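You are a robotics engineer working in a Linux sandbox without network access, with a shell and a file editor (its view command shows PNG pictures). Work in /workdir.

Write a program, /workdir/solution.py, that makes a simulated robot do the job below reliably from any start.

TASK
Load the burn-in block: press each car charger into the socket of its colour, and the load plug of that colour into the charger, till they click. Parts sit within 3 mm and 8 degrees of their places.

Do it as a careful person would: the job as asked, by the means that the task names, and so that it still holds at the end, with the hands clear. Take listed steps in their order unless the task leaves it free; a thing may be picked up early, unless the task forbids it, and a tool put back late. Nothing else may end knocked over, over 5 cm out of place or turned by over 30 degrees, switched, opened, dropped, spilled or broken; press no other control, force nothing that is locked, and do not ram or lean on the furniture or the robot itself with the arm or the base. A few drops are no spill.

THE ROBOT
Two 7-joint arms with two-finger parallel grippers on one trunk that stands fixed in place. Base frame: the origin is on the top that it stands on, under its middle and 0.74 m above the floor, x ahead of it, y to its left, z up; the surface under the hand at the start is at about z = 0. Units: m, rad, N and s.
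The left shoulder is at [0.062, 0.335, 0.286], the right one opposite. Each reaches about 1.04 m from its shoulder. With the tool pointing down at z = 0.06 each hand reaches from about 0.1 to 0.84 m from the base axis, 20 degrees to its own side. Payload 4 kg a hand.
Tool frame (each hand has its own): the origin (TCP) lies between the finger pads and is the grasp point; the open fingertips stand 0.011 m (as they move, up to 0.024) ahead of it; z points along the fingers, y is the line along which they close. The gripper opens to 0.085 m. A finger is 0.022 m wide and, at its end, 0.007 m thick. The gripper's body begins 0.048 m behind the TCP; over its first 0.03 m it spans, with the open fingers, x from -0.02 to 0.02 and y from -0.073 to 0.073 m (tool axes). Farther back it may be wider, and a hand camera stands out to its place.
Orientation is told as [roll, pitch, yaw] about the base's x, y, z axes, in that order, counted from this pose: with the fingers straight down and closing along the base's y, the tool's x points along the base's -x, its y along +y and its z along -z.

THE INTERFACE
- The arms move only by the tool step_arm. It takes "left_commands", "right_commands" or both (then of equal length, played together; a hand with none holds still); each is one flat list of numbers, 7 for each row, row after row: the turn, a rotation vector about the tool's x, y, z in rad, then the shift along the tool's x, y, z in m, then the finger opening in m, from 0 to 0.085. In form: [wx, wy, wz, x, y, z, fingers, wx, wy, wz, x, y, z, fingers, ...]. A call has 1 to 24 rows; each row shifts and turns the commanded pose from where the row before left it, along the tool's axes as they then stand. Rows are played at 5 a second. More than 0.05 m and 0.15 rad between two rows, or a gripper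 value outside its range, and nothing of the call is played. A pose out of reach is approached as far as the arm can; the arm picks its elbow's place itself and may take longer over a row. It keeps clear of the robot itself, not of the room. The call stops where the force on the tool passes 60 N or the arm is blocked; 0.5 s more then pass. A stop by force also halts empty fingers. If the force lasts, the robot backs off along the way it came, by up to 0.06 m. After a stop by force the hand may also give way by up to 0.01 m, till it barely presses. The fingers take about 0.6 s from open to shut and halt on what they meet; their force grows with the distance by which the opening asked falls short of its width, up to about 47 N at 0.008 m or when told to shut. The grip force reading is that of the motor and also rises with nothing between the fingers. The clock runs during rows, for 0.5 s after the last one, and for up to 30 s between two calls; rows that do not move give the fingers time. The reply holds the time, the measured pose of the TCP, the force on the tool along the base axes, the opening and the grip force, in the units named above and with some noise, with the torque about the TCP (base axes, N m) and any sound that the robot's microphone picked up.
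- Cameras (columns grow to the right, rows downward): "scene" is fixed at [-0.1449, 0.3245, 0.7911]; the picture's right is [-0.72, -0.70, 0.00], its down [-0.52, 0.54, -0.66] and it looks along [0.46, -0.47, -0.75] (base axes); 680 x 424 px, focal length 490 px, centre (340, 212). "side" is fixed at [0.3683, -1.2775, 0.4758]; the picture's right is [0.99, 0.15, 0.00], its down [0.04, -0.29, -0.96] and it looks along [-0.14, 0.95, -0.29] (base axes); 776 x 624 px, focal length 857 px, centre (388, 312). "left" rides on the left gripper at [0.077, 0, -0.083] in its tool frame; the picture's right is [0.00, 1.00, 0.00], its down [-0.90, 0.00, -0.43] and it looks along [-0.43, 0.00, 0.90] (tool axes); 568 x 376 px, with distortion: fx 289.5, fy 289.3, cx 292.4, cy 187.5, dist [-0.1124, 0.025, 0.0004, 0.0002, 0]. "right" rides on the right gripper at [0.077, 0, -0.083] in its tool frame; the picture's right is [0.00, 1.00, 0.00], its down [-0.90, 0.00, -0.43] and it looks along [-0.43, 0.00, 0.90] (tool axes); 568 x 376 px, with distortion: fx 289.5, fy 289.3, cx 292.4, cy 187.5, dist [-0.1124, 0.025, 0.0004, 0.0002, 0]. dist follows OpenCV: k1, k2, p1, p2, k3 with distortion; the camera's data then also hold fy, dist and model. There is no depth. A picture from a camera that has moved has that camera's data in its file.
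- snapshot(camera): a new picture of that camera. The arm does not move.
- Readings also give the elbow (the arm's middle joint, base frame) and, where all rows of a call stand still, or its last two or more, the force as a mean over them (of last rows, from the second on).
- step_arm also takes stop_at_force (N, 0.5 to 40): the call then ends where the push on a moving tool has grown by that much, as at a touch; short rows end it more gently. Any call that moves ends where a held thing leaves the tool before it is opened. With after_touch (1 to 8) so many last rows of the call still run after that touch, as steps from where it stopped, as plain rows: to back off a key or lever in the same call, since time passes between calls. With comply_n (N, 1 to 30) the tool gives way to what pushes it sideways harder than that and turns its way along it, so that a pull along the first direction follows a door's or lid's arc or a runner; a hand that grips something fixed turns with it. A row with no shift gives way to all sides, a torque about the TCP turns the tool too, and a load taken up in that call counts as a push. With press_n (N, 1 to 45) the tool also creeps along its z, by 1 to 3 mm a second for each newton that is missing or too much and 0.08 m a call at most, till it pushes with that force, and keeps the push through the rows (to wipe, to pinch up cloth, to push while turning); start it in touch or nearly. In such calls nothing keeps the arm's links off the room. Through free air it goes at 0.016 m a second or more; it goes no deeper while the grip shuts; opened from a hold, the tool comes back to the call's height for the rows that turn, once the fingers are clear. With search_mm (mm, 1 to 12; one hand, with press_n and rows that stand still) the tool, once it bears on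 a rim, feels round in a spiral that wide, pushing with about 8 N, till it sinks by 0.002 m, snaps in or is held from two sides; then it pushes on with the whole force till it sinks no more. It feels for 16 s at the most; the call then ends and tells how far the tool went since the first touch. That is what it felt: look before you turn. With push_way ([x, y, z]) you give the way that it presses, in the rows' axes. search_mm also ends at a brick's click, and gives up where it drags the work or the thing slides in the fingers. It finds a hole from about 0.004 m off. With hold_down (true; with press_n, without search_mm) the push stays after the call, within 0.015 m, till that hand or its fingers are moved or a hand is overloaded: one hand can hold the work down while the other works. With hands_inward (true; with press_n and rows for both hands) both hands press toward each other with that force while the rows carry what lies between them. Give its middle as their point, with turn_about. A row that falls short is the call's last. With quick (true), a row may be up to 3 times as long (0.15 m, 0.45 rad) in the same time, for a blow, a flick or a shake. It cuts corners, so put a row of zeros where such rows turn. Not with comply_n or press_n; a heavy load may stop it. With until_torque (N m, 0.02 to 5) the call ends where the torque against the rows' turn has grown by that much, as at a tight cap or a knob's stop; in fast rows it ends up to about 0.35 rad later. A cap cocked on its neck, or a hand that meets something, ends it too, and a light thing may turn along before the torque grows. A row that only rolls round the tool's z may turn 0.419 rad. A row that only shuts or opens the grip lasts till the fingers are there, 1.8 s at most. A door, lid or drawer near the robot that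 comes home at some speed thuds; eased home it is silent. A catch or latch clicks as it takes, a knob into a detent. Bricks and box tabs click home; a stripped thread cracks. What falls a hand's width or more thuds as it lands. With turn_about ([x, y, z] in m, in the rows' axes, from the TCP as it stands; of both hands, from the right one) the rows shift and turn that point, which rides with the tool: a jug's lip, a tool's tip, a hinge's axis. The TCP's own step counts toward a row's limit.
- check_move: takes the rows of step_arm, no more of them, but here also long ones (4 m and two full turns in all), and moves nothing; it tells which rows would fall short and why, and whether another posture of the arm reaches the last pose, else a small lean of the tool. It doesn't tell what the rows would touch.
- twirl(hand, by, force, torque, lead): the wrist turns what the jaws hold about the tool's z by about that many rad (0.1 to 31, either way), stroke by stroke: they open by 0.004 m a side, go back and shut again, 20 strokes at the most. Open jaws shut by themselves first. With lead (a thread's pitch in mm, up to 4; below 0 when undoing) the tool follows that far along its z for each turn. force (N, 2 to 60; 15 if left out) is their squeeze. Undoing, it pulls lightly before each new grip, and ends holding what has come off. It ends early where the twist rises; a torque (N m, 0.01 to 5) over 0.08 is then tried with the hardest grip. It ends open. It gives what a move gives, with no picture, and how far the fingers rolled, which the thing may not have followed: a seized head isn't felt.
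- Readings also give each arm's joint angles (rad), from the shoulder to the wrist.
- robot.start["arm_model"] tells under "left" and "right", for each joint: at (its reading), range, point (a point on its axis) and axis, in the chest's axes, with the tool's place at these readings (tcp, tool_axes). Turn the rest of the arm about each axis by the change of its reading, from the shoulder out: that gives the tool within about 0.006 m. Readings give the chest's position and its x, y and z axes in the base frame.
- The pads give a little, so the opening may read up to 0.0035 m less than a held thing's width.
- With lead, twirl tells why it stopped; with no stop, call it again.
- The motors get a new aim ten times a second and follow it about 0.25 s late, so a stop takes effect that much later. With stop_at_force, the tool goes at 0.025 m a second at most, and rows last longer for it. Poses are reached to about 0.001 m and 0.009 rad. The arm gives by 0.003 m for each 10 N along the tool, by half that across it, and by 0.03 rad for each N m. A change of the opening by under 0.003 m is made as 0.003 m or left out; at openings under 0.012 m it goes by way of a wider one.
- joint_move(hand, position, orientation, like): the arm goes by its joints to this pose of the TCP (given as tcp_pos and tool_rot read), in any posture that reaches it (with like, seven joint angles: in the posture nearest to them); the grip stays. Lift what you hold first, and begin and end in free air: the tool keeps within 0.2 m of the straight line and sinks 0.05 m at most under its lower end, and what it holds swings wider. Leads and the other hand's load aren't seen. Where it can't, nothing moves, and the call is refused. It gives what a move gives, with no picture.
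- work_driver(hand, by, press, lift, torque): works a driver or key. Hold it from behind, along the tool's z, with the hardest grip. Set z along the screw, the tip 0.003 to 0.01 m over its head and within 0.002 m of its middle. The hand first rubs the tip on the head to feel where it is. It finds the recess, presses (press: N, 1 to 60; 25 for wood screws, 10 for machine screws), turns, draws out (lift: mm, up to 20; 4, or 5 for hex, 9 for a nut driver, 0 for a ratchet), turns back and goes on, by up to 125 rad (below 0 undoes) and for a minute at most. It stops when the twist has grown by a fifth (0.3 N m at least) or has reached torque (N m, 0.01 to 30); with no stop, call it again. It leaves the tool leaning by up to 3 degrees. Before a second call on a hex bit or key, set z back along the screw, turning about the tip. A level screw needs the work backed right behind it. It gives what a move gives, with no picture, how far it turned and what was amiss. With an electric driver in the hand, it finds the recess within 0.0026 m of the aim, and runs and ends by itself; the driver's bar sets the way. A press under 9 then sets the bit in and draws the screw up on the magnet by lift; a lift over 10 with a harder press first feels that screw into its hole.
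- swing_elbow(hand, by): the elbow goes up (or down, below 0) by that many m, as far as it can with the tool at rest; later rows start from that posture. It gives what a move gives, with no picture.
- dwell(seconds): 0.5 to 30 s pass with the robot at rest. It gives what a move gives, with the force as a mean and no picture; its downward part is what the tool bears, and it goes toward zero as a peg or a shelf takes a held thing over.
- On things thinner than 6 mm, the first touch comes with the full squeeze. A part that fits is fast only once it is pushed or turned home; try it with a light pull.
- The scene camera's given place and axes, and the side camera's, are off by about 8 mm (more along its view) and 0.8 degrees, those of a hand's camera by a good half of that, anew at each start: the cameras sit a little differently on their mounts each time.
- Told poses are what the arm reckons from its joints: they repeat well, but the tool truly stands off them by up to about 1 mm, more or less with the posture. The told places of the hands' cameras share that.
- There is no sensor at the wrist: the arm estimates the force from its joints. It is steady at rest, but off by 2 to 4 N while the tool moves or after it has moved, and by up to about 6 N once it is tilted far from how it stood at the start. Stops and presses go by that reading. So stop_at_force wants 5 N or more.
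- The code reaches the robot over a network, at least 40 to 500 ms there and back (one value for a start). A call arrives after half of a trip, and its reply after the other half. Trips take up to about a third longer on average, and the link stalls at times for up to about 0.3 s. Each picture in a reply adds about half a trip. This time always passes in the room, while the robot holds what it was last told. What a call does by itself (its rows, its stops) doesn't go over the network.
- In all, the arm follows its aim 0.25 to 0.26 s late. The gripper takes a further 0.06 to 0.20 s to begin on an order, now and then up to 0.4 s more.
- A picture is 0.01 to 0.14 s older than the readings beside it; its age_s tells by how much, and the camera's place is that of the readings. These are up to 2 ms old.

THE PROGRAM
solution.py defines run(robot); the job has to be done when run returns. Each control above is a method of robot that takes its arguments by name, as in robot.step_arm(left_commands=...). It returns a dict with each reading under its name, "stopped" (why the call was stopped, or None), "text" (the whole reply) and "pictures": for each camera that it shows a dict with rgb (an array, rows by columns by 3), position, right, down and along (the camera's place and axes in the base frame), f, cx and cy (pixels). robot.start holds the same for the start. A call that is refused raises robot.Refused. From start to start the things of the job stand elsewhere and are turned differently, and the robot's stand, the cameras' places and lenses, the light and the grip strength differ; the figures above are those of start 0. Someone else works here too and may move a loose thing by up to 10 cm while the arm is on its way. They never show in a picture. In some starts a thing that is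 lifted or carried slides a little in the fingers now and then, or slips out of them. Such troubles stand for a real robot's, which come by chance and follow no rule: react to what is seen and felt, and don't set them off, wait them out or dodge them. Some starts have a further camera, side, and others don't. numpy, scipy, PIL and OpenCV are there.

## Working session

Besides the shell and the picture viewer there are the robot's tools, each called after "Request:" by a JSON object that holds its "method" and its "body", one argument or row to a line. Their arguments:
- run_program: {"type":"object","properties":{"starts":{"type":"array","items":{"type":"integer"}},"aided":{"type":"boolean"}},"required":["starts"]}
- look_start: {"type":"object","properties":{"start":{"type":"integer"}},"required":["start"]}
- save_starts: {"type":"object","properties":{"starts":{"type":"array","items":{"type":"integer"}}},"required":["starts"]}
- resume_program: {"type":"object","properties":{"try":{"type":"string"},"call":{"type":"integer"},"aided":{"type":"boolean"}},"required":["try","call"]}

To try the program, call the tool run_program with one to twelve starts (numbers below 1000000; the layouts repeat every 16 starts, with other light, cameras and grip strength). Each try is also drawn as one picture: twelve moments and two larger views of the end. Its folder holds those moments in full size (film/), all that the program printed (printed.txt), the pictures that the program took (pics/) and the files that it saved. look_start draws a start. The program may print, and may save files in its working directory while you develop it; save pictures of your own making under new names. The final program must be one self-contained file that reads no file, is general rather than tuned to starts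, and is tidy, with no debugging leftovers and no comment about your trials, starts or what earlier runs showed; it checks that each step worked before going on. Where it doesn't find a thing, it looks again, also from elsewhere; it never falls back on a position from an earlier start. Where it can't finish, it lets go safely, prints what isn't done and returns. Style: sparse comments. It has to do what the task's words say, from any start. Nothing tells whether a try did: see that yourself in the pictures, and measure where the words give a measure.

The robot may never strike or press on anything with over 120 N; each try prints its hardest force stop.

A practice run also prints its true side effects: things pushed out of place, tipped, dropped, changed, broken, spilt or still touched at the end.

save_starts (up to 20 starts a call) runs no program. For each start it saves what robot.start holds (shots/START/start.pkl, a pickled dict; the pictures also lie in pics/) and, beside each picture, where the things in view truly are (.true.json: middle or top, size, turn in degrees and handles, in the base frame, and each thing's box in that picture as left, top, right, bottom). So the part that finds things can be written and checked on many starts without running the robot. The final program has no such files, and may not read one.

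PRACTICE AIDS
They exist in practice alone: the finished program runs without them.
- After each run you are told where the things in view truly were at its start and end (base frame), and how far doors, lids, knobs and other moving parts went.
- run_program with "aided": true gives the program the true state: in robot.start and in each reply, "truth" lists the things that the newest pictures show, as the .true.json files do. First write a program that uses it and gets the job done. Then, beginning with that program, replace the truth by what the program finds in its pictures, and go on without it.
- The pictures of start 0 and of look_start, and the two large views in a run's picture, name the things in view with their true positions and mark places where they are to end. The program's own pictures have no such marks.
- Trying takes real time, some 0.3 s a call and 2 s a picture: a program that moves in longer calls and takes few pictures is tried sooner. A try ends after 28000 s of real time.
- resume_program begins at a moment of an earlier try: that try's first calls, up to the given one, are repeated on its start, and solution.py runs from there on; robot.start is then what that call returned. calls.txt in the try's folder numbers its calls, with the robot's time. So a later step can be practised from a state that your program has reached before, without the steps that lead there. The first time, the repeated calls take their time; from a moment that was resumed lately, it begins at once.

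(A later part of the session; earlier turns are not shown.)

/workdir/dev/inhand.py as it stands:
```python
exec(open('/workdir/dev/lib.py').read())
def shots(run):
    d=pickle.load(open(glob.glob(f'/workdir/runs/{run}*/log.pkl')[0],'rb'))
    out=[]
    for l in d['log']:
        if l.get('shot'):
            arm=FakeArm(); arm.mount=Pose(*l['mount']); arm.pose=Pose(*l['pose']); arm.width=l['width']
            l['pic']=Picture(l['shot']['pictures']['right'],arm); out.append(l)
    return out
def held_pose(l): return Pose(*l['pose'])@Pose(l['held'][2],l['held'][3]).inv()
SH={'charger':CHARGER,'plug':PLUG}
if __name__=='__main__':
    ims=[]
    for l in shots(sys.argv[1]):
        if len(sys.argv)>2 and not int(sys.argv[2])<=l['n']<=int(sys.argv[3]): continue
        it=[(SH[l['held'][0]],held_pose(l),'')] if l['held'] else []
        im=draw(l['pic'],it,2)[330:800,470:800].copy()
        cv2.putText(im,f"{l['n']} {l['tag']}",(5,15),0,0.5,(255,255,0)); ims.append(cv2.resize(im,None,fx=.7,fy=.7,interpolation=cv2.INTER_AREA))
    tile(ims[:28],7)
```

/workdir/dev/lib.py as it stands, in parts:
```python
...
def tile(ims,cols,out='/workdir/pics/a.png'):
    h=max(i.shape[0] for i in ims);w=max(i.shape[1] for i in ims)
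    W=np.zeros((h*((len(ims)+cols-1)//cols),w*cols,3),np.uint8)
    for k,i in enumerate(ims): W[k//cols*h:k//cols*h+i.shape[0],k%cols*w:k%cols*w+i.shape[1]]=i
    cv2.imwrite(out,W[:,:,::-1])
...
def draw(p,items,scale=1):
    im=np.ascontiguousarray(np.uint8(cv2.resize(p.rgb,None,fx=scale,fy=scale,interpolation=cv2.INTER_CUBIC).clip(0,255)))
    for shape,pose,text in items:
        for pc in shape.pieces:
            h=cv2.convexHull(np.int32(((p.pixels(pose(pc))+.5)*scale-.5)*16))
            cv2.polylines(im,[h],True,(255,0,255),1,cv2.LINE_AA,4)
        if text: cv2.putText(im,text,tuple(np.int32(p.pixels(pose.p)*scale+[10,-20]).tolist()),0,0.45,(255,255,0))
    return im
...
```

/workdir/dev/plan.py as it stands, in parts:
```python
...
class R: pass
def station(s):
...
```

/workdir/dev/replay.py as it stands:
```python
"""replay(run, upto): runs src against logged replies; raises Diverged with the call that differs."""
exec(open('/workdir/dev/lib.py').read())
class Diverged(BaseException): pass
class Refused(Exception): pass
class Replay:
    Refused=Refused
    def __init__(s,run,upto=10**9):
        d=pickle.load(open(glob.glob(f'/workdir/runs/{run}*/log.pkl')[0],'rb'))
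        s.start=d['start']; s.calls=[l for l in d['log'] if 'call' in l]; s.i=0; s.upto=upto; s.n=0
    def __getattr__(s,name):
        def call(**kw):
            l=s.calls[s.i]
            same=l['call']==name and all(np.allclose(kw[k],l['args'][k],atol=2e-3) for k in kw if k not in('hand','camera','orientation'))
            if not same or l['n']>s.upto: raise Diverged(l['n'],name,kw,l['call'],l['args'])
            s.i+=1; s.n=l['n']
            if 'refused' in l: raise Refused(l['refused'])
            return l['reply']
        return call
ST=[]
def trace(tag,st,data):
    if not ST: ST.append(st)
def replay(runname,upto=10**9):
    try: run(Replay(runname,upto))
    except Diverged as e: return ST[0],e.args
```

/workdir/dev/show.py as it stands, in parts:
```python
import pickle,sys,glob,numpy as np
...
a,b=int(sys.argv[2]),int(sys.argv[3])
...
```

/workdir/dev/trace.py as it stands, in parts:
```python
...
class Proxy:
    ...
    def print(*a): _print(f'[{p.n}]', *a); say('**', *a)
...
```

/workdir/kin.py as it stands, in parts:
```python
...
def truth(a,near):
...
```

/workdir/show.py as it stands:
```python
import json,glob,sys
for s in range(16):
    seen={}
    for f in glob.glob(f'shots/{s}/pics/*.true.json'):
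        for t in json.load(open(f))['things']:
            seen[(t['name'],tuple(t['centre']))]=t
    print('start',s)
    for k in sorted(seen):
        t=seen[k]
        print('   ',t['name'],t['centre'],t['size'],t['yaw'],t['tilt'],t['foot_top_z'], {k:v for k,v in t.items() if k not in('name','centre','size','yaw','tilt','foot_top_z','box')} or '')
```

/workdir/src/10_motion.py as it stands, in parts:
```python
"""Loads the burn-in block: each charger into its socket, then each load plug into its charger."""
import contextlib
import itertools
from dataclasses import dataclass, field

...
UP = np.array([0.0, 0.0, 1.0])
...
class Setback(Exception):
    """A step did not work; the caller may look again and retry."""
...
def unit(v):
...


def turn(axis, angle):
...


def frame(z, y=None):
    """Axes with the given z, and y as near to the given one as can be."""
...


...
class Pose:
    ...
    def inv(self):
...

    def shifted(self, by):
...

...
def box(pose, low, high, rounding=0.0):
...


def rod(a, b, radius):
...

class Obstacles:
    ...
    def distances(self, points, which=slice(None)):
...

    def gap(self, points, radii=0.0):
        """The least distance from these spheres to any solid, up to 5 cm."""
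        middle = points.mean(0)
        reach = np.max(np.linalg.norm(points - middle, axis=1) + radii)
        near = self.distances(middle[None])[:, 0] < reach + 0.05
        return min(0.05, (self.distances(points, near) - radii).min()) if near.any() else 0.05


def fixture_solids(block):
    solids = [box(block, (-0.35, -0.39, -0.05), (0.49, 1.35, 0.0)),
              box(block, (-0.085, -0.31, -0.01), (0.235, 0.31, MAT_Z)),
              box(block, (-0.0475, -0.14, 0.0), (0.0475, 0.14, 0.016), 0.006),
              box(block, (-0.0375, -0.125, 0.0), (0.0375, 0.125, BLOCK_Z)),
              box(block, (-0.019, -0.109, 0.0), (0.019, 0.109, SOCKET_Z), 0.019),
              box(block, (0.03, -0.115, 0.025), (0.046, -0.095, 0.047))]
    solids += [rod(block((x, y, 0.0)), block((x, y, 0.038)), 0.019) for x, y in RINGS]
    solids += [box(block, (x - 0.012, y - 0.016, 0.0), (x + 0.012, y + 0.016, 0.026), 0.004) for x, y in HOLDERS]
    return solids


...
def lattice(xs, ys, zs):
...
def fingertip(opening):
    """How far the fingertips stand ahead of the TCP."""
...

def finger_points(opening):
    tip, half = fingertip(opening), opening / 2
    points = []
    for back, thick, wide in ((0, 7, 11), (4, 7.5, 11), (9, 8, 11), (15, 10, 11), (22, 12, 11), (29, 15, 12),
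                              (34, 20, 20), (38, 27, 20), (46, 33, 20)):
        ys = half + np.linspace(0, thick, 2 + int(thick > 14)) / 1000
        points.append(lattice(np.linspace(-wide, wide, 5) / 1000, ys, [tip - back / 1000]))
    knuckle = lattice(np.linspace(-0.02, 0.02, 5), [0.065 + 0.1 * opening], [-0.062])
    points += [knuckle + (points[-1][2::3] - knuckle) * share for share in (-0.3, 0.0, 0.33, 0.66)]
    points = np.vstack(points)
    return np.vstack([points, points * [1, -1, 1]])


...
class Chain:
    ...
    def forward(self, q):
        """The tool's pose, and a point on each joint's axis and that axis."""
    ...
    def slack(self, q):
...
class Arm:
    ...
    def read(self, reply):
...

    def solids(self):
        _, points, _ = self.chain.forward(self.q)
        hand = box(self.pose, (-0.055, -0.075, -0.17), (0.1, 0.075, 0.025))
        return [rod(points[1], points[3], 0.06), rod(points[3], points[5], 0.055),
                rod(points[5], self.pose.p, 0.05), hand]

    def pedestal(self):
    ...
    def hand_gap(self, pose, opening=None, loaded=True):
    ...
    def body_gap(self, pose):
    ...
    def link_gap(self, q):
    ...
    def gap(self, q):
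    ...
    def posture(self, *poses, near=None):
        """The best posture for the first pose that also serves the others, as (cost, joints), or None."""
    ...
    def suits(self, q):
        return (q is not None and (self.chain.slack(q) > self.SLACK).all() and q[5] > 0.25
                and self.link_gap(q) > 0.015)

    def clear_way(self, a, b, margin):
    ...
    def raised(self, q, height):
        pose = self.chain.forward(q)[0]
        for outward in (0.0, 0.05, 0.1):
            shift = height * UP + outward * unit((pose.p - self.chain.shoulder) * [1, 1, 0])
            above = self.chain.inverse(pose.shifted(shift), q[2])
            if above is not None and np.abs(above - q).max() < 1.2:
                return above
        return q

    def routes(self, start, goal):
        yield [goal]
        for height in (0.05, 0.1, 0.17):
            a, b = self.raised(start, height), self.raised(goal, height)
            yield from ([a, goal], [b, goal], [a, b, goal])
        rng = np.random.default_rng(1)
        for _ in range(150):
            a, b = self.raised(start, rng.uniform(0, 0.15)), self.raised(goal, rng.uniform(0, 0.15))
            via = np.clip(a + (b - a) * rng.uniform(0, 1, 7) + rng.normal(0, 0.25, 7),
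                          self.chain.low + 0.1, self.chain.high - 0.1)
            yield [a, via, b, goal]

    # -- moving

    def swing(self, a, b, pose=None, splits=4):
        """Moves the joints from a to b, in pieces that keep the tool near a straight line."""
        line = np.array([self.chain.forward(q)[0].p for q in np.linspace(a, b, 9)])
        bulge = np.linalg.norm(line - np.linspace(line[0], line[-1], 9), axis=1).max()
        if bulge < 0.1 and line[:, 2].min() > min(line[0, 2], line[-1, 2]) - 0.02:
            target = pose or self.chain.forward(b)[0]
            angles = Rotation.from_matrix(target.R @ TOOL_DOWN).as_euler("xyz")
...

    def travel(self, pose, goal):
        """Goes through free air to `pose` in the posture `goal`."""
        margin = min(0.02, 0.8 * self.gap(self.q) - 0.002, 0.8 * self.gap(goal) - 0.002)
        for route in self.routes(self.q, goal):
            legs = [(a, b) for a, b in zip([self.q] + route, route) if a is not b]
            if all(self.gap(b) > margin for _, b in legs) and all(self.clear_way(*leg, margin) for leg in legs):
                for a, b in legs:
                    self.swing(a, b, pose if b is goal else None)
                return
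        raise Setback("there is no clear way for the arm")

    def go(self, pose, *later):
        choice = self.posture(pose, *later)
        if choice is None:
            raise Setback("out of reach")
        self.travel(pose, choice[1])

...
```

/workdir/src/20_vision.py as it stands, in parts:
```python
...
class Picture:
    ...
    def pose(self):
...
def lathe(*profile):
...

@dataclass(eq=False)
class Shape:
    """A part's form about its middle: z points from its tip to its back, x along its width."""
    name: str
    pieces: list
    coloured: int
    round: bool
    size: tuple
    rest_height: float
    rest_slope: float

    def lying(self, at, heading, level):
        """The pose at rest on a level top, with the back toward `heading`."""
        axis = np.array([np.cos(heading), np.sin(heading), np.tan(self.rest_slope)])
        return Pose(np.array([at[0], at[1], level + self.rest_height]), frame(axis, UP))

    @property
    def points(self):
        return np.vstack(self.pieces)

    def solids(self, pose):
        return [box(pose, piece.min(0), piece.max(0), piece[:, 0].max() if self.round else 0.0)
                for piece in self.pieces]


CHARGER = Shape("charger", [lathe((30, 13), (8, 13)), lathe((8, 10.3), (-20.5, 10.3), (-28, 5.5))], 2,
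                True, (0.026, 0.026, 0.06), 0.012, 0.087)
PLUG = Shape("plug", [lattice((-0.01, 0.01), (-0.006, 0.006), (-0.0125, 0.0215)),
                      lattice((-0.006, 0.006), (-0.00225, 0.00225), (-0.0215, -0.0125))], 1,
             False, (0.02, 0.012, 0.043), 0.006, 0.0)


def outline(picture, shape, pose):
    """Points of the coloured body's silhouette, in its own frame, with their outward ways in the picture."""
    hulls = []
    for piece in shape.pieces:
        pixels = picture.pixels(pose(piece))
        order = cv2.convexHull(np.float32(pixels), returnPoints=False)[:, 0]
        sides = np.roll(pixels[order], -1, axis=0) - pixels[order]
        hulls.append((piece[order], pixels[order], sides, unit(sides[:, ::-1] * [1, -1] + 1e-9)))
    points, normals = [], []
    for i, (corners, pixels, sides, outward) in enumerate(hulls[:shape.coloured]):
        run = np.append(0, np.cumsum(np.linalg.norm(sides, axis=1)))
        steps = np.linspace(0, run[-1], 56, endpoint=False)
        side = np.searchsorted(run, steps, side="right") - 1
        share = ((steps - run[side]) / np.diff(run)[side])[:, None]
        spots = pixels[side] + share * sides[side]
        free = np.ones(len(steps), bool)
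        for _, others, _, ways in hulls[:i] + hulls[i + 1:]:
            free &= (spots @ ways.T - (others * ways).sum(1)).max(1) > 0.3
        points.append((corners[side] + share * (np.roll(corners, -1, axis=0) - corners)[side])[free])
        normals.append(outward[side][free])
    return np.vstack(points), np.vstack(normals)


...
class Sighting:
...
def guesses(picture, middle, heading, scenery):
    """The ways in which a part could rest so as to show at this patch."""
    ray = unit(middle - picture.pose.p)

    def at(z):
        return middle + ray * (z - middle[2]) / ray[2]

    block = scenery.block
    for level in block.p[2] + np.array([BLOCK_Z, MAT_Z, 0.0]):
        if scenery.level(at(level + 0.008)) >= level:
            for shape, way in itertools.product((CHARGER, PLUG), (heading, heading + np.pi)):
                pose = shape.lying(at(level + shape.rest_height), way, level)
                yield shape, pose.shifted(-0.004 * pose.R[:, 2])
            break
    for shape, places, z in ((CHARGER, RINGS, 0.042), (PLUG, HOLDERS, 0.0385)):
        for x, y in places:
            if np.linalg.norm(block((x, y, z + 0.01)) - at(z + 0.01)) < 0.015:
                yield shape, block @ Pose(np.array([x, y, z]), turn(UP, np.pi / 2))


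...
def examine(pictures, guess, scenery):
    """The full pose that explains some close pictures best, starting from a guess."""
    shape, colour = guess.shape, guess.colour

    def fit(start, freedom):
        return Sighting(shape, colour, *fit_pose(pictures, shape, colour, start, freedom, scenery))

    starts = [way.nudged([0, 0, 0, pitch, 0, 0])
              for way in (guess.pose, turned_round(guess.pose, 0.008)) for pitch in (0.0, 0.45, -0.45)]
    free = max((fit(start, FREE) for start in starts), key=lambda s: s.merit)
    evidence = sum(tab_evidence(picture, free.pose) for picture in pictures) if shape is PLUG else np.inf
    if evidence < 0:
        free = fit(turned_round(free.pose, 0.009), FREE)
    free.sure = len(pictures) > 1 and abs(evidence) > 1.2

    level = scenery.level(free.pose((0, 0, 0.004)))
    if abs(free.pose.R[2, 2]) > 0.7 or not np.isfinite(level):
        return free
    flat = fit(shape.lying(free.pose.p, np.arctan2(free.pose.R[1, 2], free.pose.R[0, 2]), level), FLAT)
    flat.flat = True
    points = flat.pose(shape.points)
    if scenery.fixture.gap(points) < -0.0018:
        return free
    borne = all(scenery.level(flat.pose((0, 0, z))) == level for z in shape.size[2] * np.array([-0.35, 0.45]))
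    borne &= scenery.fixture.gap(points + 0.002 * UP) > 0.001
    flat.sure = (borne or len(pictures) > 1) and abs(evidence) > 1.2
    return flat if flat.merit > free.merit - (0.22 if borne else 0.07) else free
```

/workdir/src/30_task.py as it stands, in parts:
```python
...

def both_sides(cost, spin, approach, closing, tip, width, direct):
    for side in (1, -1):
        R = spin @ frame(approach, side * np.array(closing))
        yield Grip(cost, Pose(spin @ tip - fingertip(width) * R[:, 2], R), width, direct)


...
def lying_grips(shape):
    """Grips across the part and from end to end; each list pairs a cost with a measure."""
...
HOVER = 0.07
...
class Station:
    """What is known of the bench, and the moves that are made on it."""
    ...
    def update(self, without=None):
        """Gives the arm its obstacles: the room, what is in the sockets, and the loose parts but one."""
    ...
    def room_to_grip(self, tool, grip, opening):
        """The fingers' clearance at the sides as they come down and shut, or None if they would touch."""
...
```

```bash
cd /workdir && cat > /tmp/a.py <<'EOF'
exec(open('/workdir/dev/inhand.py').read().split("if __name__")[0])
ims=[]
for run,ns in (('017_start1',(30,36,60,70,87,93)),('017_start2',(204,210,377,384)),('017_start3',(217,224,435,442))):
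    for l in shots(run):
        if any(a<=l['n']<=b for a,b in zip(ns[::2],ns[1::2])):
            T=Pose(l['held'][2],l['held'][3]); w=l['held'][4]
            print(run,l['n'],l['tag'],'tip in part',np.round(T((0,0,fingertip(w)))*1000,1),'approach',T.R[:,2].round(2),'closing',T.R[:,1].round(2))
            im=draw(l['pic'],[(SH[l['held'][0]],held_pose(l),'')],2)[300:800,420:850].copy()
            cv2.putText(im,f"{run[-1]} {l['n']} {l['tag']}",(5,15),0,0.6,(255,255,0)); ims.append(cv2.resize(im,None,fx=.7,fy=.7,interpolation=cv2.INTER_AREA))
tile(ims,5)
EOF
python3 /tmp/a.py
```

```text
017_start1 33 gripped tip in part [ 0.  -2.4 13.2] approach [ 0.   -0.71 -0.71] closing [1. 0. 0.]
017_start1 65 gripped tip in part [ 0.  -3.7 14.1] approach [ 0.   -0.81 -0.59] closing [1. 0. 0.]
017_start1 68 hover tip in part [ 0.  -3.7 14.1] approach [ 0.   -0.81 -0.59] closing [1. 0. 0.]
017_start1 90 gripped tip in part [  0.  -10.4  21.3] approach [ 0. -1.  0.] closing [-1.  0.  0.]
017_start2 207 gripped tip in part [ 0.  -6.  20.9] approach [ 0. -1.  0.] closing [-1.  0.  0.]
017_start2 379 gripped tip in part [ 0.  -4.4 13.5] approach [ 0.   -0.81 -0.59] closing [1. 0. 0.]
017_start2 384 hover tip in part [ 0.  -4.4 13.5] approach [ 0.   -0.81 -0.59] closing [1. 0. 0.]
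017_start3 220 gripped tip in part [ 0.   0.4 14.1] approach [ 0.   -0.81 -0.59] closing [1. 0. 0.]
017_start3 438 gripped tip in part [ 0.   2.3 -1.7] approach [ 0.   -0.81 -0.59] closing [-1.  0.  0.]
```

View /workdir/pics/a.png

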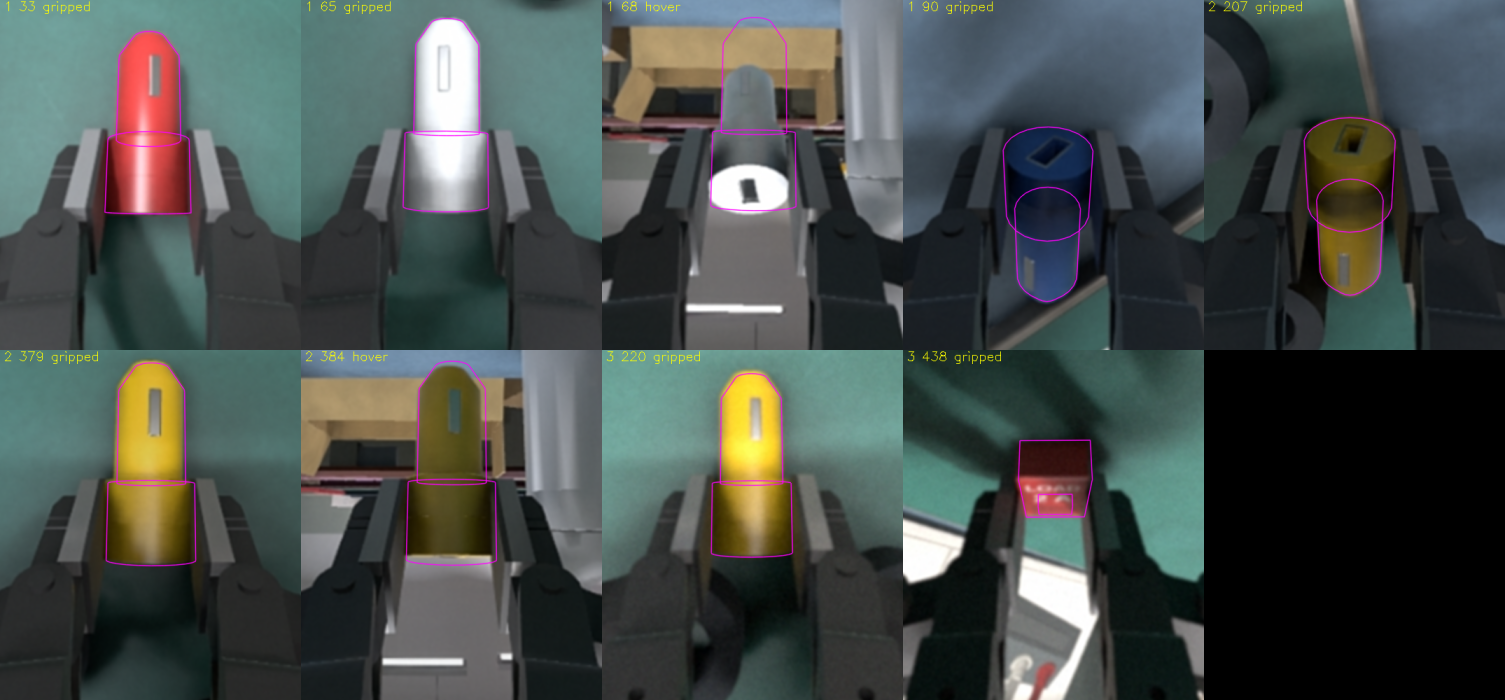

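```bash
cd /workdir
python3 - <<'EOF'
p='dev/replay.py'; s=open(p).read()
s=s.replace("s.i+=1; s.n=l['n']","s.i+=1; s.n=l['n']")
s=s.replace("            l=s.calls[s.i]\n","            if s.i>=len(s.calls): raise Diverged('end')\n            l=s.calls[s.i]\n")
open(p,'w').write(s)
EOF
cat > /tmp/a.py <<'EOF'
exec(open('/workdir/dev/replay.py').read())
old=Arm.travel
def travel(self,pose,goal):
    try: old(self,pose,goal)
    except Setback as e:
        if 'clear way' in str(e):
            print('n',self.robot.n,'q',self.q.round(2),'goal',goal.round(2),'gaps',self.gap(self.q),self.gap(goal))
            for s in np.linspace(0,1,9):
                x=self.q+(goal-self.q)*s; T=self.chain.forward(x)[0]; print(T.p.round(3),T.R[:,2].round(2),round(self.link_gap(x),3),round(self.hand_gap(T),3))
            print([ (self.raised(self.q,h)-self.q).round(2) for h in (.05,.1)])
        raise
Arm.travel=travel
try: replay('017_start1')
except Setback as e: print(e)
EOF
python3 /tmp/a.py; python3 dev/show.py 017_start3 240 284 | grep -v snapshot | cut -c1-90
```

```text
red charger: it slipped in the fingers
white charger: it is not in its socket
blue charger: it slipped in the fingers
n 258 q [ 0.13  0.33  0.02  2.48 -0.5   0.69  0.82] goal [2.43 1.   0.   2.48 0.79 0.92 2.82] gaps 0.027032897133721454 0.0320275027469812
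[ 0.199 -0.219  0.105] [-0.31  0.26 -0.91] 0.044 0.027
[ 0.139 -0.223  0.094] [-0.47  0.03 -0.88] 0.041 0.037
[ 0.101 -0.249  0.088] [-0.49 -0.26 -0.83] 0.037 0.006
[ 0.089 -0.281  0.088] [-0.36 -0.53 -0.77] 0.035 -0.038
[ 0.102 -0.305  0.09 ] [-0.1  -0.72 -0.69] 0.033 -0.017
[ 0.13  -0.308  0.094] [ 0.22 -0.76 -0.61] 0.032 -0.019
[ 0.157 -0.284  0.097] [ 0.55 -0.65 -0.52] -0.003 -0.019
[ 0.17  -0.239  0.099] [ 0.8  -0.39 -0.45] -0.038 0.004
[ 0.155 -0.182  0.097] [ 0.92 -0.05 -0.39] 0.035 0.032
[array([ 0.  , -0.17, -0.  , -0.08,  0.11,  0.22, -0.15]), array([ 0.  , -0.3 , -0.  , -0.17,  0.16,  0.43, -0.25])]
white charger: there is no clear way for the arm
blue charger: there is no way to grip it
n 303 q [ 2.54  0.89  0.47  2.44  0.47  0.74 -2.6 ] goal [ 0.36  0.68  0.    1.67 -0.13  1.56 -0.13] gaps 0.03298785502432967 0.03284128753342715
[ 0.158 -0.178  0.099] [ 0.83 -0.23 -0.5 ] 0.033 0.044
[ 0.166 -0.188  0.092] [ 0.72 -0.45 -0.53] -0.034 -0.02
[ 0.171 -0.195  0.088] [ 0.54 -0.63 -0.56] -0.041 -0.024
[ 0.176 -0.197  0.087] [ 0.3  -0.74 -0.59] 0.032 0.026
[ 0.184 -0.194  0.091] [ 0.04 -0.78 -0.63] 0.032 0.019
[ 0.2   -0.187  0.101] [-0.22 -0.72 -0.66] 0.032 0.006
[ 0.225 -0.182  0.118] [-0.44 -0.58 -0.68] 0.032 0.017
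[ 0.259 -0.183  0.141] [-0.61 -0.37 -0.7 ] 0.033 0.008
[ 0.301 -0.196  0.172] [-0.7  -0.12 -0.71] 0.033 0.04
[array([-0.  , -0.19, -0.  ,  0.  ,  0.04,  0.18,  0.03]), array([ 0.01, -0.38, -0.  , -0.02,  0.06,  0.38,  0.07])]
white charger: there is no clear way for the arm
n 303 q [ 2.54  0.89  0.47  2.44  0.47  0.74 -2.6 ] goal [ 1.5   0.63  0.45  2.1   0.83  0.62 -2.42] gaps 0.03298785502432967 0.03354016185050843
[ 0.158 -0.178  0.099] [ 0.83 -0.23 -0.5 ] 0.033 0.044
[ 0.166 -0.158  0.089] [ 0.79 -0.26 -0.56] -0.001 0.008
[ 0.18  -0.136  0.082] [ 0.74 -0.28 -0.61] -0.037 -0.023
[ 0.2   -0.115  0.078] [ 0.7  -0.3  -0.65] -0.048 -0.029
[ 0.226 -0.095  0.078] [ 0.66 -0.3  -0.69] -0.017 -0.008
[ 0.258 -0.079  0.081] [ 0.63 -0.29 -0.72] 0.024 -0.002
[ 0.296 -0.068  0.088] [ 0.61 -0.29 -0.74] 0.033 0.014
[ 0.338 -0.063  0.099] [ 0.59 -0.28 -0.76] 0.033 0.028
[ 0.385 -0.066  0.114] [ 0.59 -0.27 -0.76] 0.034 0.039
[array([-0.  , -0.19, -0.  ,  0.  ,  0.04,  0.18,  0.03]), array([ 0.01, -0.38, -0.  , -0.02,  0.06,  0.38,  0.07])]
there is no clear way for the arm
241 488.3 step_ 3r d[0. 0. 0.] f36  [ 139.5 -461.8  106.1] [-1.4, 2.8, -0.3] w36.4  
242 490.7 step_ 3r d[-24.4  -8.4  30.6] f36 {'stop_at_force': 25} [ 139.8 -461.4   65.9] [
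243 492.7 step_ 6r d[-18.3  -6.4  22.9] f36 {'stop_at_force': 10} [ 139.5 -461.1   35.5] [
244 494.5 step_ 3r d[0. 0. 0.] f0  [ 139.3 -461.    35.7] [-1.7, 3.2, 2.0] w22.3  
246 496.7 step_ 5r d[ 42.8  14.9 -53.3] f0  [ 139.4 -461.5  105.8] [-0.4, 1.7, -0.1] w22.3
refused it found no way there; nothing moved
refused it found no way there; nothing moved
247 502.1 joint   [ 206.3 -467.4   92.1] [-1.4, 2.1, 0.2] w22.3  
248 506.7 joint   [ 285.  -440.3   89.1] [-1.5, 3.6, 1.6] w22.3  
249 516.3 joint   [ 398.4 -274.5  110.5] [-1.5, 1.8, 0.4] w22.3  
250 518.7 step_ 3r d[-16.9   0.   36.3] f0 {'stop_at_force': 25} [ 398.8 -274.6   70.3] [-
251 520.7 step_ 6r d[-12.7   0.   27.2] f0 {'stop_at_force': 6} [ 398.2 -274.7   40.7] [-1
252 522.0 step_ 2r d[-0.2 -0.5 -0.5] f0  [ 398.5 -274.7   40.8] [-0.9, 1.8, 1.4] w20.3  
253 523.7 step_ 3r d[0. 0. 0.] f32  [ 398.5 -274.7   40.7] [-0.9, 1.8, 1.5] w32.0  
254 525.5 step_ 5r d[ 29.7   0.  -63.4] f32  [ 398.3 -274.5  111. ] [-0.7, 2.9, 0.2] w32.0
255 527.6 step_ 3r d[0. 0. 0.] f85  [ 398.2 -274.9  110.7] [-0.5, 2.9, 0.8] w85.1  
256 529.4 joint   [ 425.3 -361.9   72.8] [-0.7, 2.0, 1.4] w85.1  
258 536.8 joint   [ 316.2 -450.1  199.6] [-1.1, 2.3, -0.7] w85.1  
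260 540.5 joint   [ 255.9 -229.8  199.3] [-0.4, 2.7, 0.1] w85.1  
262 544.4 joint   [295.2 -29.5 199.8] [-2.3, 1.0, 0.4] w85.1  
264 550.2 joint   [ 285.8 -230.   159.6] [-1.3, 2.2, -1.5] w85.1  
266 553.4 joint   [ 265.5 -430.3  199.5] [-0.8, 0.6, -0.8] w85.1  
268 570.9 joint   [ 255.7 -229.9  199.6] [-1.0, 2.2, 0.2] w85.1  
270 574.8 joint   [235.9  -9.7 199.6] [-1.8, 1.6, 0.1] w85.1  
272 586.6 joint   [376.  -79.9 239.7] [-1.8, 1.3, -1.0] w85.1  
274 592.2 joint   [ 375.6 -380.2  239.7] [-1.4, 1.7, -1.2] w85.1  
276 597.0 joint   [215.7 -79.8 220.2] [-1.1, 1.7, 0.2] w85.1  
278 599.8 joint   [215.3  70.2 239.6] [-0.9, 1.2, -0.3] w85.1  
280 603.9 joint   [ 392.2 -269.5  228. ] [-1.9, 3.1, -1.3] w85.1  
281 607.3 joint   [ 215.2 -530.2  219.7] [0.0, 3.4, 1.6] w85.1  
283 612.8 joint   [ 285.1 -230.1  160.2] [-0.6, 3.2, 0.8] w85.1  
```

```bash
cd /workdir && cat > /tmp/a.py <<'EOF'
exec(open('/workdir/dev/replay.py').read())
old=Station.note; ims=[]
def note(self,p):
    new=old(self,p)
    if 256<=self.robot.n<=262:
        print(self.robot.n,[(s.shape.name,s.colour,s.pose.p.round(3),round(s.merit,2)) for s in new if s.colour=='red'])
        ims.append(draw(p,[(s.shape,s.pose,f'{s.merit:.2f}') for s in new],1))
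    return new
Station.note=note
replay('017_start3',263); tile(ims,3)
EOF
python3 /tmp/a.py
```

```text
yellow charger: stopped (right hand): the held thing left the tool; the commanded pose is now the measured one
257 []
259 [('plug', 'red', array([ 0.391, -0.286,  0.017]), np.float64(0.84)), ('charger', 'red', array([ 0.397, -0.28 ,  0.024]), np.float64(0.43))]
261 []
```

View /workdir/pics/a.png

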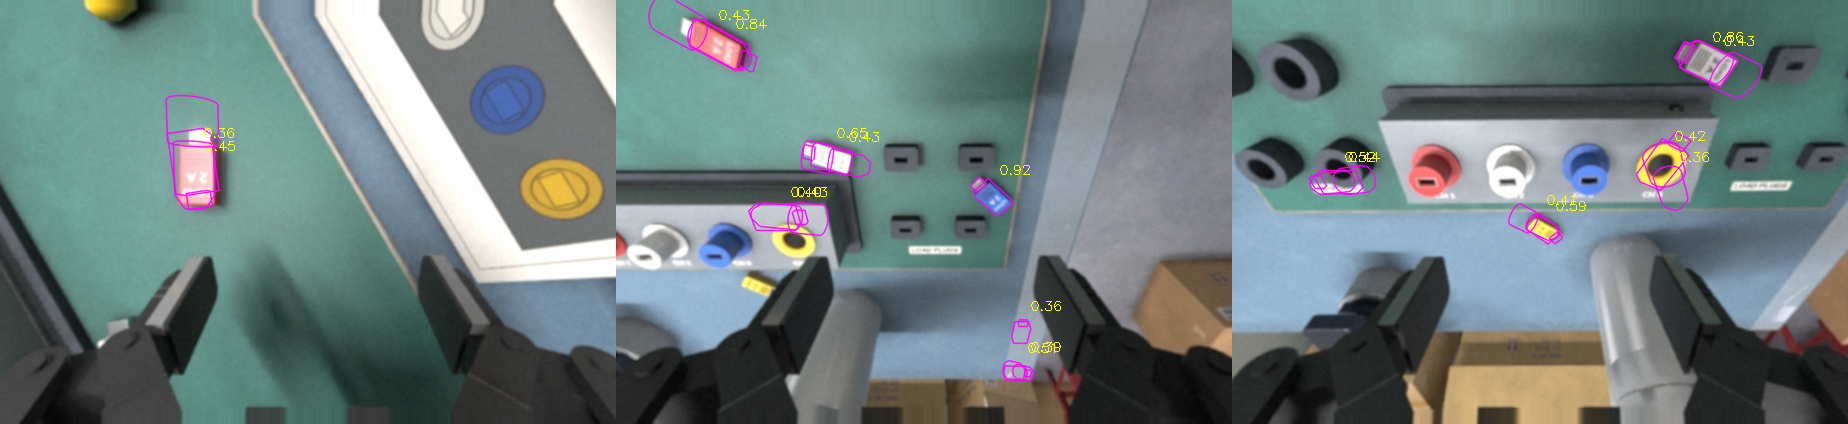

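```bash
cd /workdir && cat > /tmp/a.py <<'EOF'
exec(open('/workdir/dev/plan.py').read().split("if __name__")[0])
import collections
for s,col,sh in ((10,'red',PLUG),(11,'yellow',CHARGER)):
    st,parts=station(s); part=[p for p in parts if p.colour==col and p.shape is sh][0]
    print(s,st.block.inv()(part.pose.p).round(4),part.pose.p.round(3),part.pose.R[:,2].round(2),part.truth['centre'],part.truth['yaw'],part.truth['tilt'], 'block',st.block.p.round(4))
    st.update(without=part); arm=st.arm; C=collections.Counter(); best=[]
    print(' part gap', arm.obstacles.distances(part.pose(sh.points)).min(1).round(4)[np.argsort(arm.obstacles.distances(part.pose(sh.points)).min(1))[:3]])
    for g in lying_grips(sh):
        if g.direct: continue
        t=part.pose@g.tool
        f=min(arm.obstacles.gap(t(finger_points(w))) for w in (g.width,g.width+.007))
        if f<0.001: r='fingers'
        elif arm.body_gap(t)<0.006: r='body'
        elif not st.room_to_grip(t,g,g.width+.007): r='way'
        elif not arm.posture(t): r='ik'
        elif not arm.posture(t.shifted(HOVER*UP),t): r='ikhover'
        else: r='ok'
        C[round(g.width*1000),r]+=1; best.append((f,round(g.width*1000),t.R[:,2].round(2),r))
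    print(sorted(C.items())); print(sorted(best,key=lambda b:-b[0])[:4])
EOF
python3 /tmp/a.py
```

```text
10 [-0.1004 -0.0743  0.006 ] [ 0.185 -0.205  0.006] [-0.29 -0.96  0.  ] [0.185, -0.204, 0.006] -17.0 90 block [ 2.856e-01 -1.305e-01  1.000e-04]
 part gap [0.     0.0021 0.0396]
[((20, 'body'), 8), ((20, 'fingers'), 1072), ((43, 'body'), 1), ((43, 'fingers'), 138), ((43, 'ik'), 3), ((43, 'way'), 4)]
[(np.float64(0.001657498231079817), 20, array([ 0.27,  0.36, -0.89]), 'body'), (np.float64(0.001657498231079817), 20, array([ 0.27,  0.36, -0.89]), 'body'), (np.float64(0.0015878433555643334), 20, array([ 0.33,  0.73, -0.59]), 'body'), (np.float64(0.0015878433555643334), 20, array([ 0.33,  0.73, -0.59]), 'body')]
11 [0.0875 0.3578 0.012 ] [0.373 0.229 0.012] [1.   0.01 0.09] [0.371, 0.227, 0.012] 74.0 85 block [ 0.2856 -0.1291 -0.0003]
 part gap [-0.0003  0.      0.009 ]
[((21, 'fingers'), 720), ((26, 'fingers'), 1080), ((60, 'body'), 6), ((60, 'fingers'), 242)]
[(np.float64(0.0028082019224648473), 60, array([ 0.08,  0.21, -0.97]), 'body'), (np.float64(0.0028082019224648473), 60, array([ 0.08,  0.21, -0.97]), 'body'), (np.float64(0.002808200956432704), 60, array([ 0.08,  0.21, -0.97]), 'body'), (np.float64(0.002808200956432704), 60, array([ 0.08,  0.21, -0.97]), 'body')]
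```

```bash
cd /workdir && cp -r src /tmp/src_v1 && python3 - <<'EOF'
p='src/10_motion.py'; s=open(p).read()
a=s.index('    def gap(self, points, radii=0.0):'); b=s.index('def fixture_solids(block):')
s=s[:a]+'''    def gap(self, points, radii=0.0, most=0.05):
        """The least distance from a set of spheres (or from each of several sets) to any solid."""
        flat = points.reshape(-1, 3)
        middle = flat.mean(0)
        reach = np.linalg.norm(flat - middle, axis=1).max() + np.max(radii)
        near = self.distances(middle[None])[:, 0] < reach + most
        return (self.distances(flat, near).reshape(-1, *points.shape[:-1]) - radii).min((0, -1), initial=most)


'''+s[b:]
a=s.index('    def routes(self, start, goal):'); b=s.index('    # -- moving')
s=s[:a]+'''    def route(self, start, goal, margin):
        """Postures that lead clear of everything from start to goal: by way of a lift, else by a random search."""
        def clear(a, b):
            return self.gap(b) > margin and self.clear_way(a, b, margin)

        def grow(tree, q):
            for path in sorted(tree, key=lambda path: np.abs(path[-1] - q).max())[:3]:
                if clear(path[-1], q):
                    tree.append(path + [q])
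                    return tree[-1]
            return None

        if clear(start, goal):
            return [start, goal]
        trees = [[start]], [[goal]]
        for height in (0.05, 0.1, 0.17):
            for tree in trees:
                grow(tree, self.raised(tree[0][0], height))
            for out, back in sorted(itertools.product(*trees), key=lambda pair: len(pair[0] + pair[1]))[1:]:
                if clear(out[-1], back[-1]):
                    return out + back[::-1]
        rng = np.random.default_rng(1)
        for spread in np.linspace(0.15, 0.6, 400):
            a, b = (tree[rng.integers(len(tree))][-1] for tree in trees)
            q = np.clip(a + (b - a) * rng.uniform(0, 1, 7) + rng.normal(0, spread, 7),
                        self.chain.low + 0.1, self.chain.high - 0.1)
            if self.chain.forward(q)[0].p[2] < 0.33 and q[5] > 0.2 and self.gap(q) > margin:
                out, back = (grow(tree, q) for tree in trees)
                if out and back:
                    return out + back[-2::-1]
        return None

'''+s[b:]
a=s.index('    def travel(self, pose, goal):'); b=s.index('    def go(self, pose, *later):')
s=s[:a]+'''    def travel(self, pose, goal):
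        """Goes through free air to `pose` in the posture `goal`."""
        room = 0.8 * min(self.gap(self.q), self.gap(goal))
        route = self.route(self.q, goal, min(0.02, room - 0.002)) or self.route(self.q, goal, min(0.006, room - 0.004))
        if not route:
            raise Setback("there is no clear way for the arm")
        for a, b in zip(route, route[1:]):
            self.swing(a, b, pose if b is goal else None)

'''+s[b:]
s=s.replace('''        return (q is not None and (self.chain.slack(q) > self.SLACK).all() and q[5] > 0.25
                and self.link_gap(q) > 0.015)
''','''        return (q is not None and (self.chain.slack(q) > self.SLACK).all() and q[5] > 0.25
                and abs(q[0]) < 1.8 and self.link_gap(q) > 0.015)
''')
s=s.replace('''        for outward in (0.0, 0.05, 0.1):
            shift = height * UP + outward * unit((pose.p - self.chain.shoulder) * [1, 1, 0])
''','''        for outward in (0.0, 0.05, 0.1):
            shift = height * UP + outward * unit((pose.p - self.chain.shoulder) * [1, 1, 0])
''')
s=s.replace('''    def solids(self):
        _, points, _ = self.chain.forward(self.q)
        hand = box(self.pose, (-0.055, -0.075, -0.17), (0.1, 0.075, 0.025))
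        return [rod(points[1], points[3], 0.06), rod(points[3], points[5], 0.055),
                rod(points[5], self.pose.p, 0.05), hand]
''','''    def solids(self, q):
        tool, points, _ = self.chain.forward(q)
        hand = box(tool, (-0.055, -0.075, -0.17), (0.1, 0.075, 0.025))
        return [rod(points[1], points[3], 0.06), rod(points[3], points[5], 0.055), rod(points[5], tool.p, 0.05), hand]
''')
s=s.replace("def finger_points(opening):","@functools.lru_cache(64)\ndef finger_points(opening):").replace("import contextlib\n","import contextlib\nimport functools\n")
open(p,'w').write(s)
EOF
cat > src/25_grips.py <<'EOF'


# ---------------------------------------------------------------- ways to hold a part

@dataclass
class Hold:
    """Two faces to pinch: the way across them, their distance, points on them, and points that the pads must miss."""
    cost: float
    across: tuple
    width: float
    contact: np.ndarray
    shunned: np.ndarray = None


def spots(x, y, z):
    return lattice(*(np.arange(low, high + 0.1, 2.0) for low, high in (x, y, z))) / 1000


HOLDS = {CHARGER: [Hold(0.0, (1, 0, 0), 0.026, spots((0, 0), (0, 0), (9, 29))),
                   Hold(0.5, (1, 0, 0), 0.0206, spots((0, 0), (0, 0), (-20, 6)), spots((-8, 8), (-8, 8), (8, 8))),
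                   Hold(0.6, (0, 0, 1), 0.06, spots((-1, 1), (-1, 1), (0, 0)))],
         PLUG: [Hold(0.0, (1, 0, 0), 0.02, spots((0, 0), (-5, 5), (-11.5, 20.5))),
                Hold(0.2, (0, 1, 0), 0.012, spots((-9, 9), (0, 0), (-11.5, 20.5))),
                Hold(0.6, (0, 0, 1), 0.043, spots((-3, 3), (-1, 1), (0, 0)))]}
LEANS = np.radians([0, 12, -12, 25, -25, 36, -36, 45, -45, 53, -53, 62, -62, 72, -72])


@dataclass
class Grip:
    """The tool's pose in the part's frame. `direct` grips leave the part free to be plugged in."""
    tool: Pose
    width: float
    direct: bool


@dataclass
class Reach:
    """How an arm gets to a pose: in which posture, along which line, and with the fingers how far open."""
    cost: float
    tool: Pose
    way: np.ndarray
    opening: float
    joints: np.ndarray = None

    @property
    def hover(self):
        return self.tool.shifted(HOVER * self.way)


def stances(part):
    """Ways to turn the hand for a part, as cost, hold, axes, and whether the part could go straight to its socket."""
    shape, axis = part.shape, part.pose.R[:, 2]
    trusted = part.flat or shape.round or axis[2] > 0.9
    for hold in HOLDS[shape]:
        if shape.round and not hold.across[2]:
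            level = frame(axis, UP + 0.001)[:, 0]
            closings = [(0.0, turn(axis, roll) @ level) for roll in np.radians(np.arange(-90, 90, 10))]
        else:
            across = part.pose.R @ hold.across
            closings = [(skew, turn(frame(across, UP + 0.001)[:, 0], skew) @ across)
                        for skew in (0, 0.09, -0.09, 0.18, -0.18)]
        for (skew, closing), lean in itertools.product(closings, LEANS):
            if abs(closing[2]) < 0.6:
                R = frame(turn(closing, lean) @ frame(closing, -UP)[:, 1], closing)
                cost = hold.cost + 3 * abs(skew) + 1.5 * abs(closing[2]) + 0.8 * abs(lean)
                slant = np.arccos(np.clip(-R[:, 2] @ axis, -1, 1))
                yield cost + 2.0, hold, R, False
                if trusted and slant < 1.17 and not skew and not hold.across[2]:
                    yield cost + 1.8 * max(0.0, slant - 0.8), hold, R, True


def seats(part, hold, R, direct):
    """The places of the TCP at which the pads hold the part, and what each costs."""
    to_tool = part.pose.R.T @ R
    contact = hold.contact @ to_tool * [1, 0, 1]
    low, high = contact.min(0), contact.max(0)
    tips = lattice(np.arange(low[0] - 0.008, high[0] + 0.009, 0.002), [0.0],
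                   np.arange(low[2] + 0.003, high[2] + 0.012, 0.001))

    def depth(points):
        offset = tips[:, None] - points
        return np.minimum(0.011 - np.abs(offset[..., 0]), offset[..., 2])

    usable = (depth(contact).max(1) > 0.0028) & (tips[:, 2] < low[2] + 0.03)
    if hold.shunned is not None:
        usable &= depth(hold.shunned @ to_tool).max(1) < -0.001
    if direct:
        usable &= tips @ to_tool[2] - 0.011 * abs(to_tool[2, 0]) > part.shape.bare
    tips = tips[usable]
    inside = depth(contact)
    share = (inside > 0.001) / (inside > 0.001).sum(1, keepdims=True)
    middle = share @ contact
    spread = np.sqrt(np.abs(share @ (contact ** 2).sum(1) - (middle ** 2).sum(1)))
    lever = np.linalg.norm((middle - 0.004 * to_tool[2])[:, [0, 2]], axis=1)
    costs = 200 * np.maximum(0.007 - inside.max(1), 0) + 120 * np.maximum(0.006 - spread, 0) + 20 * lever
    return part.pose.p + (tips - [0, 0, fingertip(hold.width)]) @ R.T, costs


def roomiest(arm, R, places, costs, width, span, cargo):
    """Of these places for a tool with these axes, the best reach that leaves room for the fingers and `cargo`."""
    def gap(points, shift=0.0):
        return arm.obstacles.gap(places[:, None] + shift + points @ R.T, most=0.006)

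    free = gap(finger_points(width)) > 0.001 if len(places) else []
    if not np.any(free):
        return None
    order = np.flatnonzero(free)[np.argsort(costs[free])]
    order = np.append(order[:10], order[10::max(1, len(order) // 30)])
    places, costs, best = places[order], costs[order], None
    for (detour, way), spare in itertools.product(((0.0, UP), (0.4, -R[:, 2])), (0.016, 0.011, 0.007)):
        floor = detour + 700 * max(0.0, 0.006 - spare / 2)
        steps = np.outer([0.004 / max(way[2], 0.2), 0.012, 0.025, 0.045, HOVER], way)
        if (best and best.cost <= costs[0] + floor) or arm.obstacles.gap(np.vstack(cargo + steps[1:, None])) < -0.001:
            continue
        fingers = finger_points(span + spare)
        room = np.minimum(np.min([gap(fingers, step) for step in steps], axis=0), spare / 2 - 0.001)
        total = np.where((room > 0.0015) & (gap(fingers) > 0.001), costs, np.inf)
        total += detour + 700 * np.maximum(0.005 - room, 0)
        if total.min() < (best.cost if best else np.inf):
            best = Reach(total.min(), Pose(places[total.argmin()], R), way, span + spare)
    return best


def postures(arm, reach):
    """The reach with the hand one way round and the other, where the arm can make it."""
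    for side in (1, -1):
        tool = Pose(reach.tool.p, reach.tool.R * [side, side, 1])
        room = min(arm.body_gap(tool.shifted(step * reach.way)) for step in (0, HOVER / 2, HOVER))
        choice = room > 0.005 and arm.posture(tool.shifted(HOVER * reach.way), tool)
        if choice:
            cost = reach.cost + 0.15 * choice[0] + 60 * max(0.0, 0.015 - room)
            yield Reach(cost, tool, reach.way, reach.opening, choice[1])
EOF
python3 - <<'EOF'
p='/workdir/src/20_vision.py'; s=open(p).read()
a=s.index('@dataclass(eq=False)\nclass Shape:'); b=s.index('def outline(')
s=s[:a]+'''@dataclass(eq=False)
class Shape:
    """A part's form about its middle: z points from its tip to its back, x along its width."""
    name: str
    pieces: list
    coloured: int
    round: bool
    length: float
    slope: float
    bare: float

    @property
    def points(self):
        return np.vstack(self.pieces)

    def resting(self, at, R, level):
        return Pose(np.array([at[0], at[1], level - (self.points @ R[2]).min()]), R)

    def lying(self, at, heading, level, roll=0.0):
        """The pose at rest on a level top, with the back toward `heading`."""
        axis = np.array([np.cos(heading), np.sin(heading), self.slope])
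        return self.resting(at, frame(axis, UP) @ turn(UP, roll), level)

    def solids(self, pose):
        return [box(pose, piece.min(0), piece.max(0), piece[:, 0].max() if self.round else 0.0)
                for piece in self.pieces]


CHARGER = Shape("charger", [lathe((30, 13), (8, 13)), lathe((8, 10.3), (-20.5, 10.3), (-28, 5.5))],
                coloured=2, round=True, length=0.06, slope=0.087, bare=0.0)
PLUG = Shape("plug", [lattice((-0.01, 0.01), (-0.006, 0.006), (-0.0125, 0.0215)),
                      lattice((-0.006, 0.006), (-0.00225, 0.00225), (-0.0215, -0.0125))],
             coloured=1, round=False, length=0.043, slope=0.0, bare=-0.007)


'''+s[b:]
s=s.replace("at(level + shape.rest_height)","at(level + shape.points[:, 1].max())").replace("shape.size[2] *","shape.length *")
open(p,'w').write(s)
EOF
python3 - <<'EOF'
exec(open('/workdir/src/10_motion.py').read()+open('/workdir/src/20_vision.py').read())
print(CHARGER.lying((0,0),0,0).p, PLUG.lying((0,0),0,0,np.pi/2).p)
EOF
```

```text
[0.        0.        0.0122577] [0.   0.   0.01]
```

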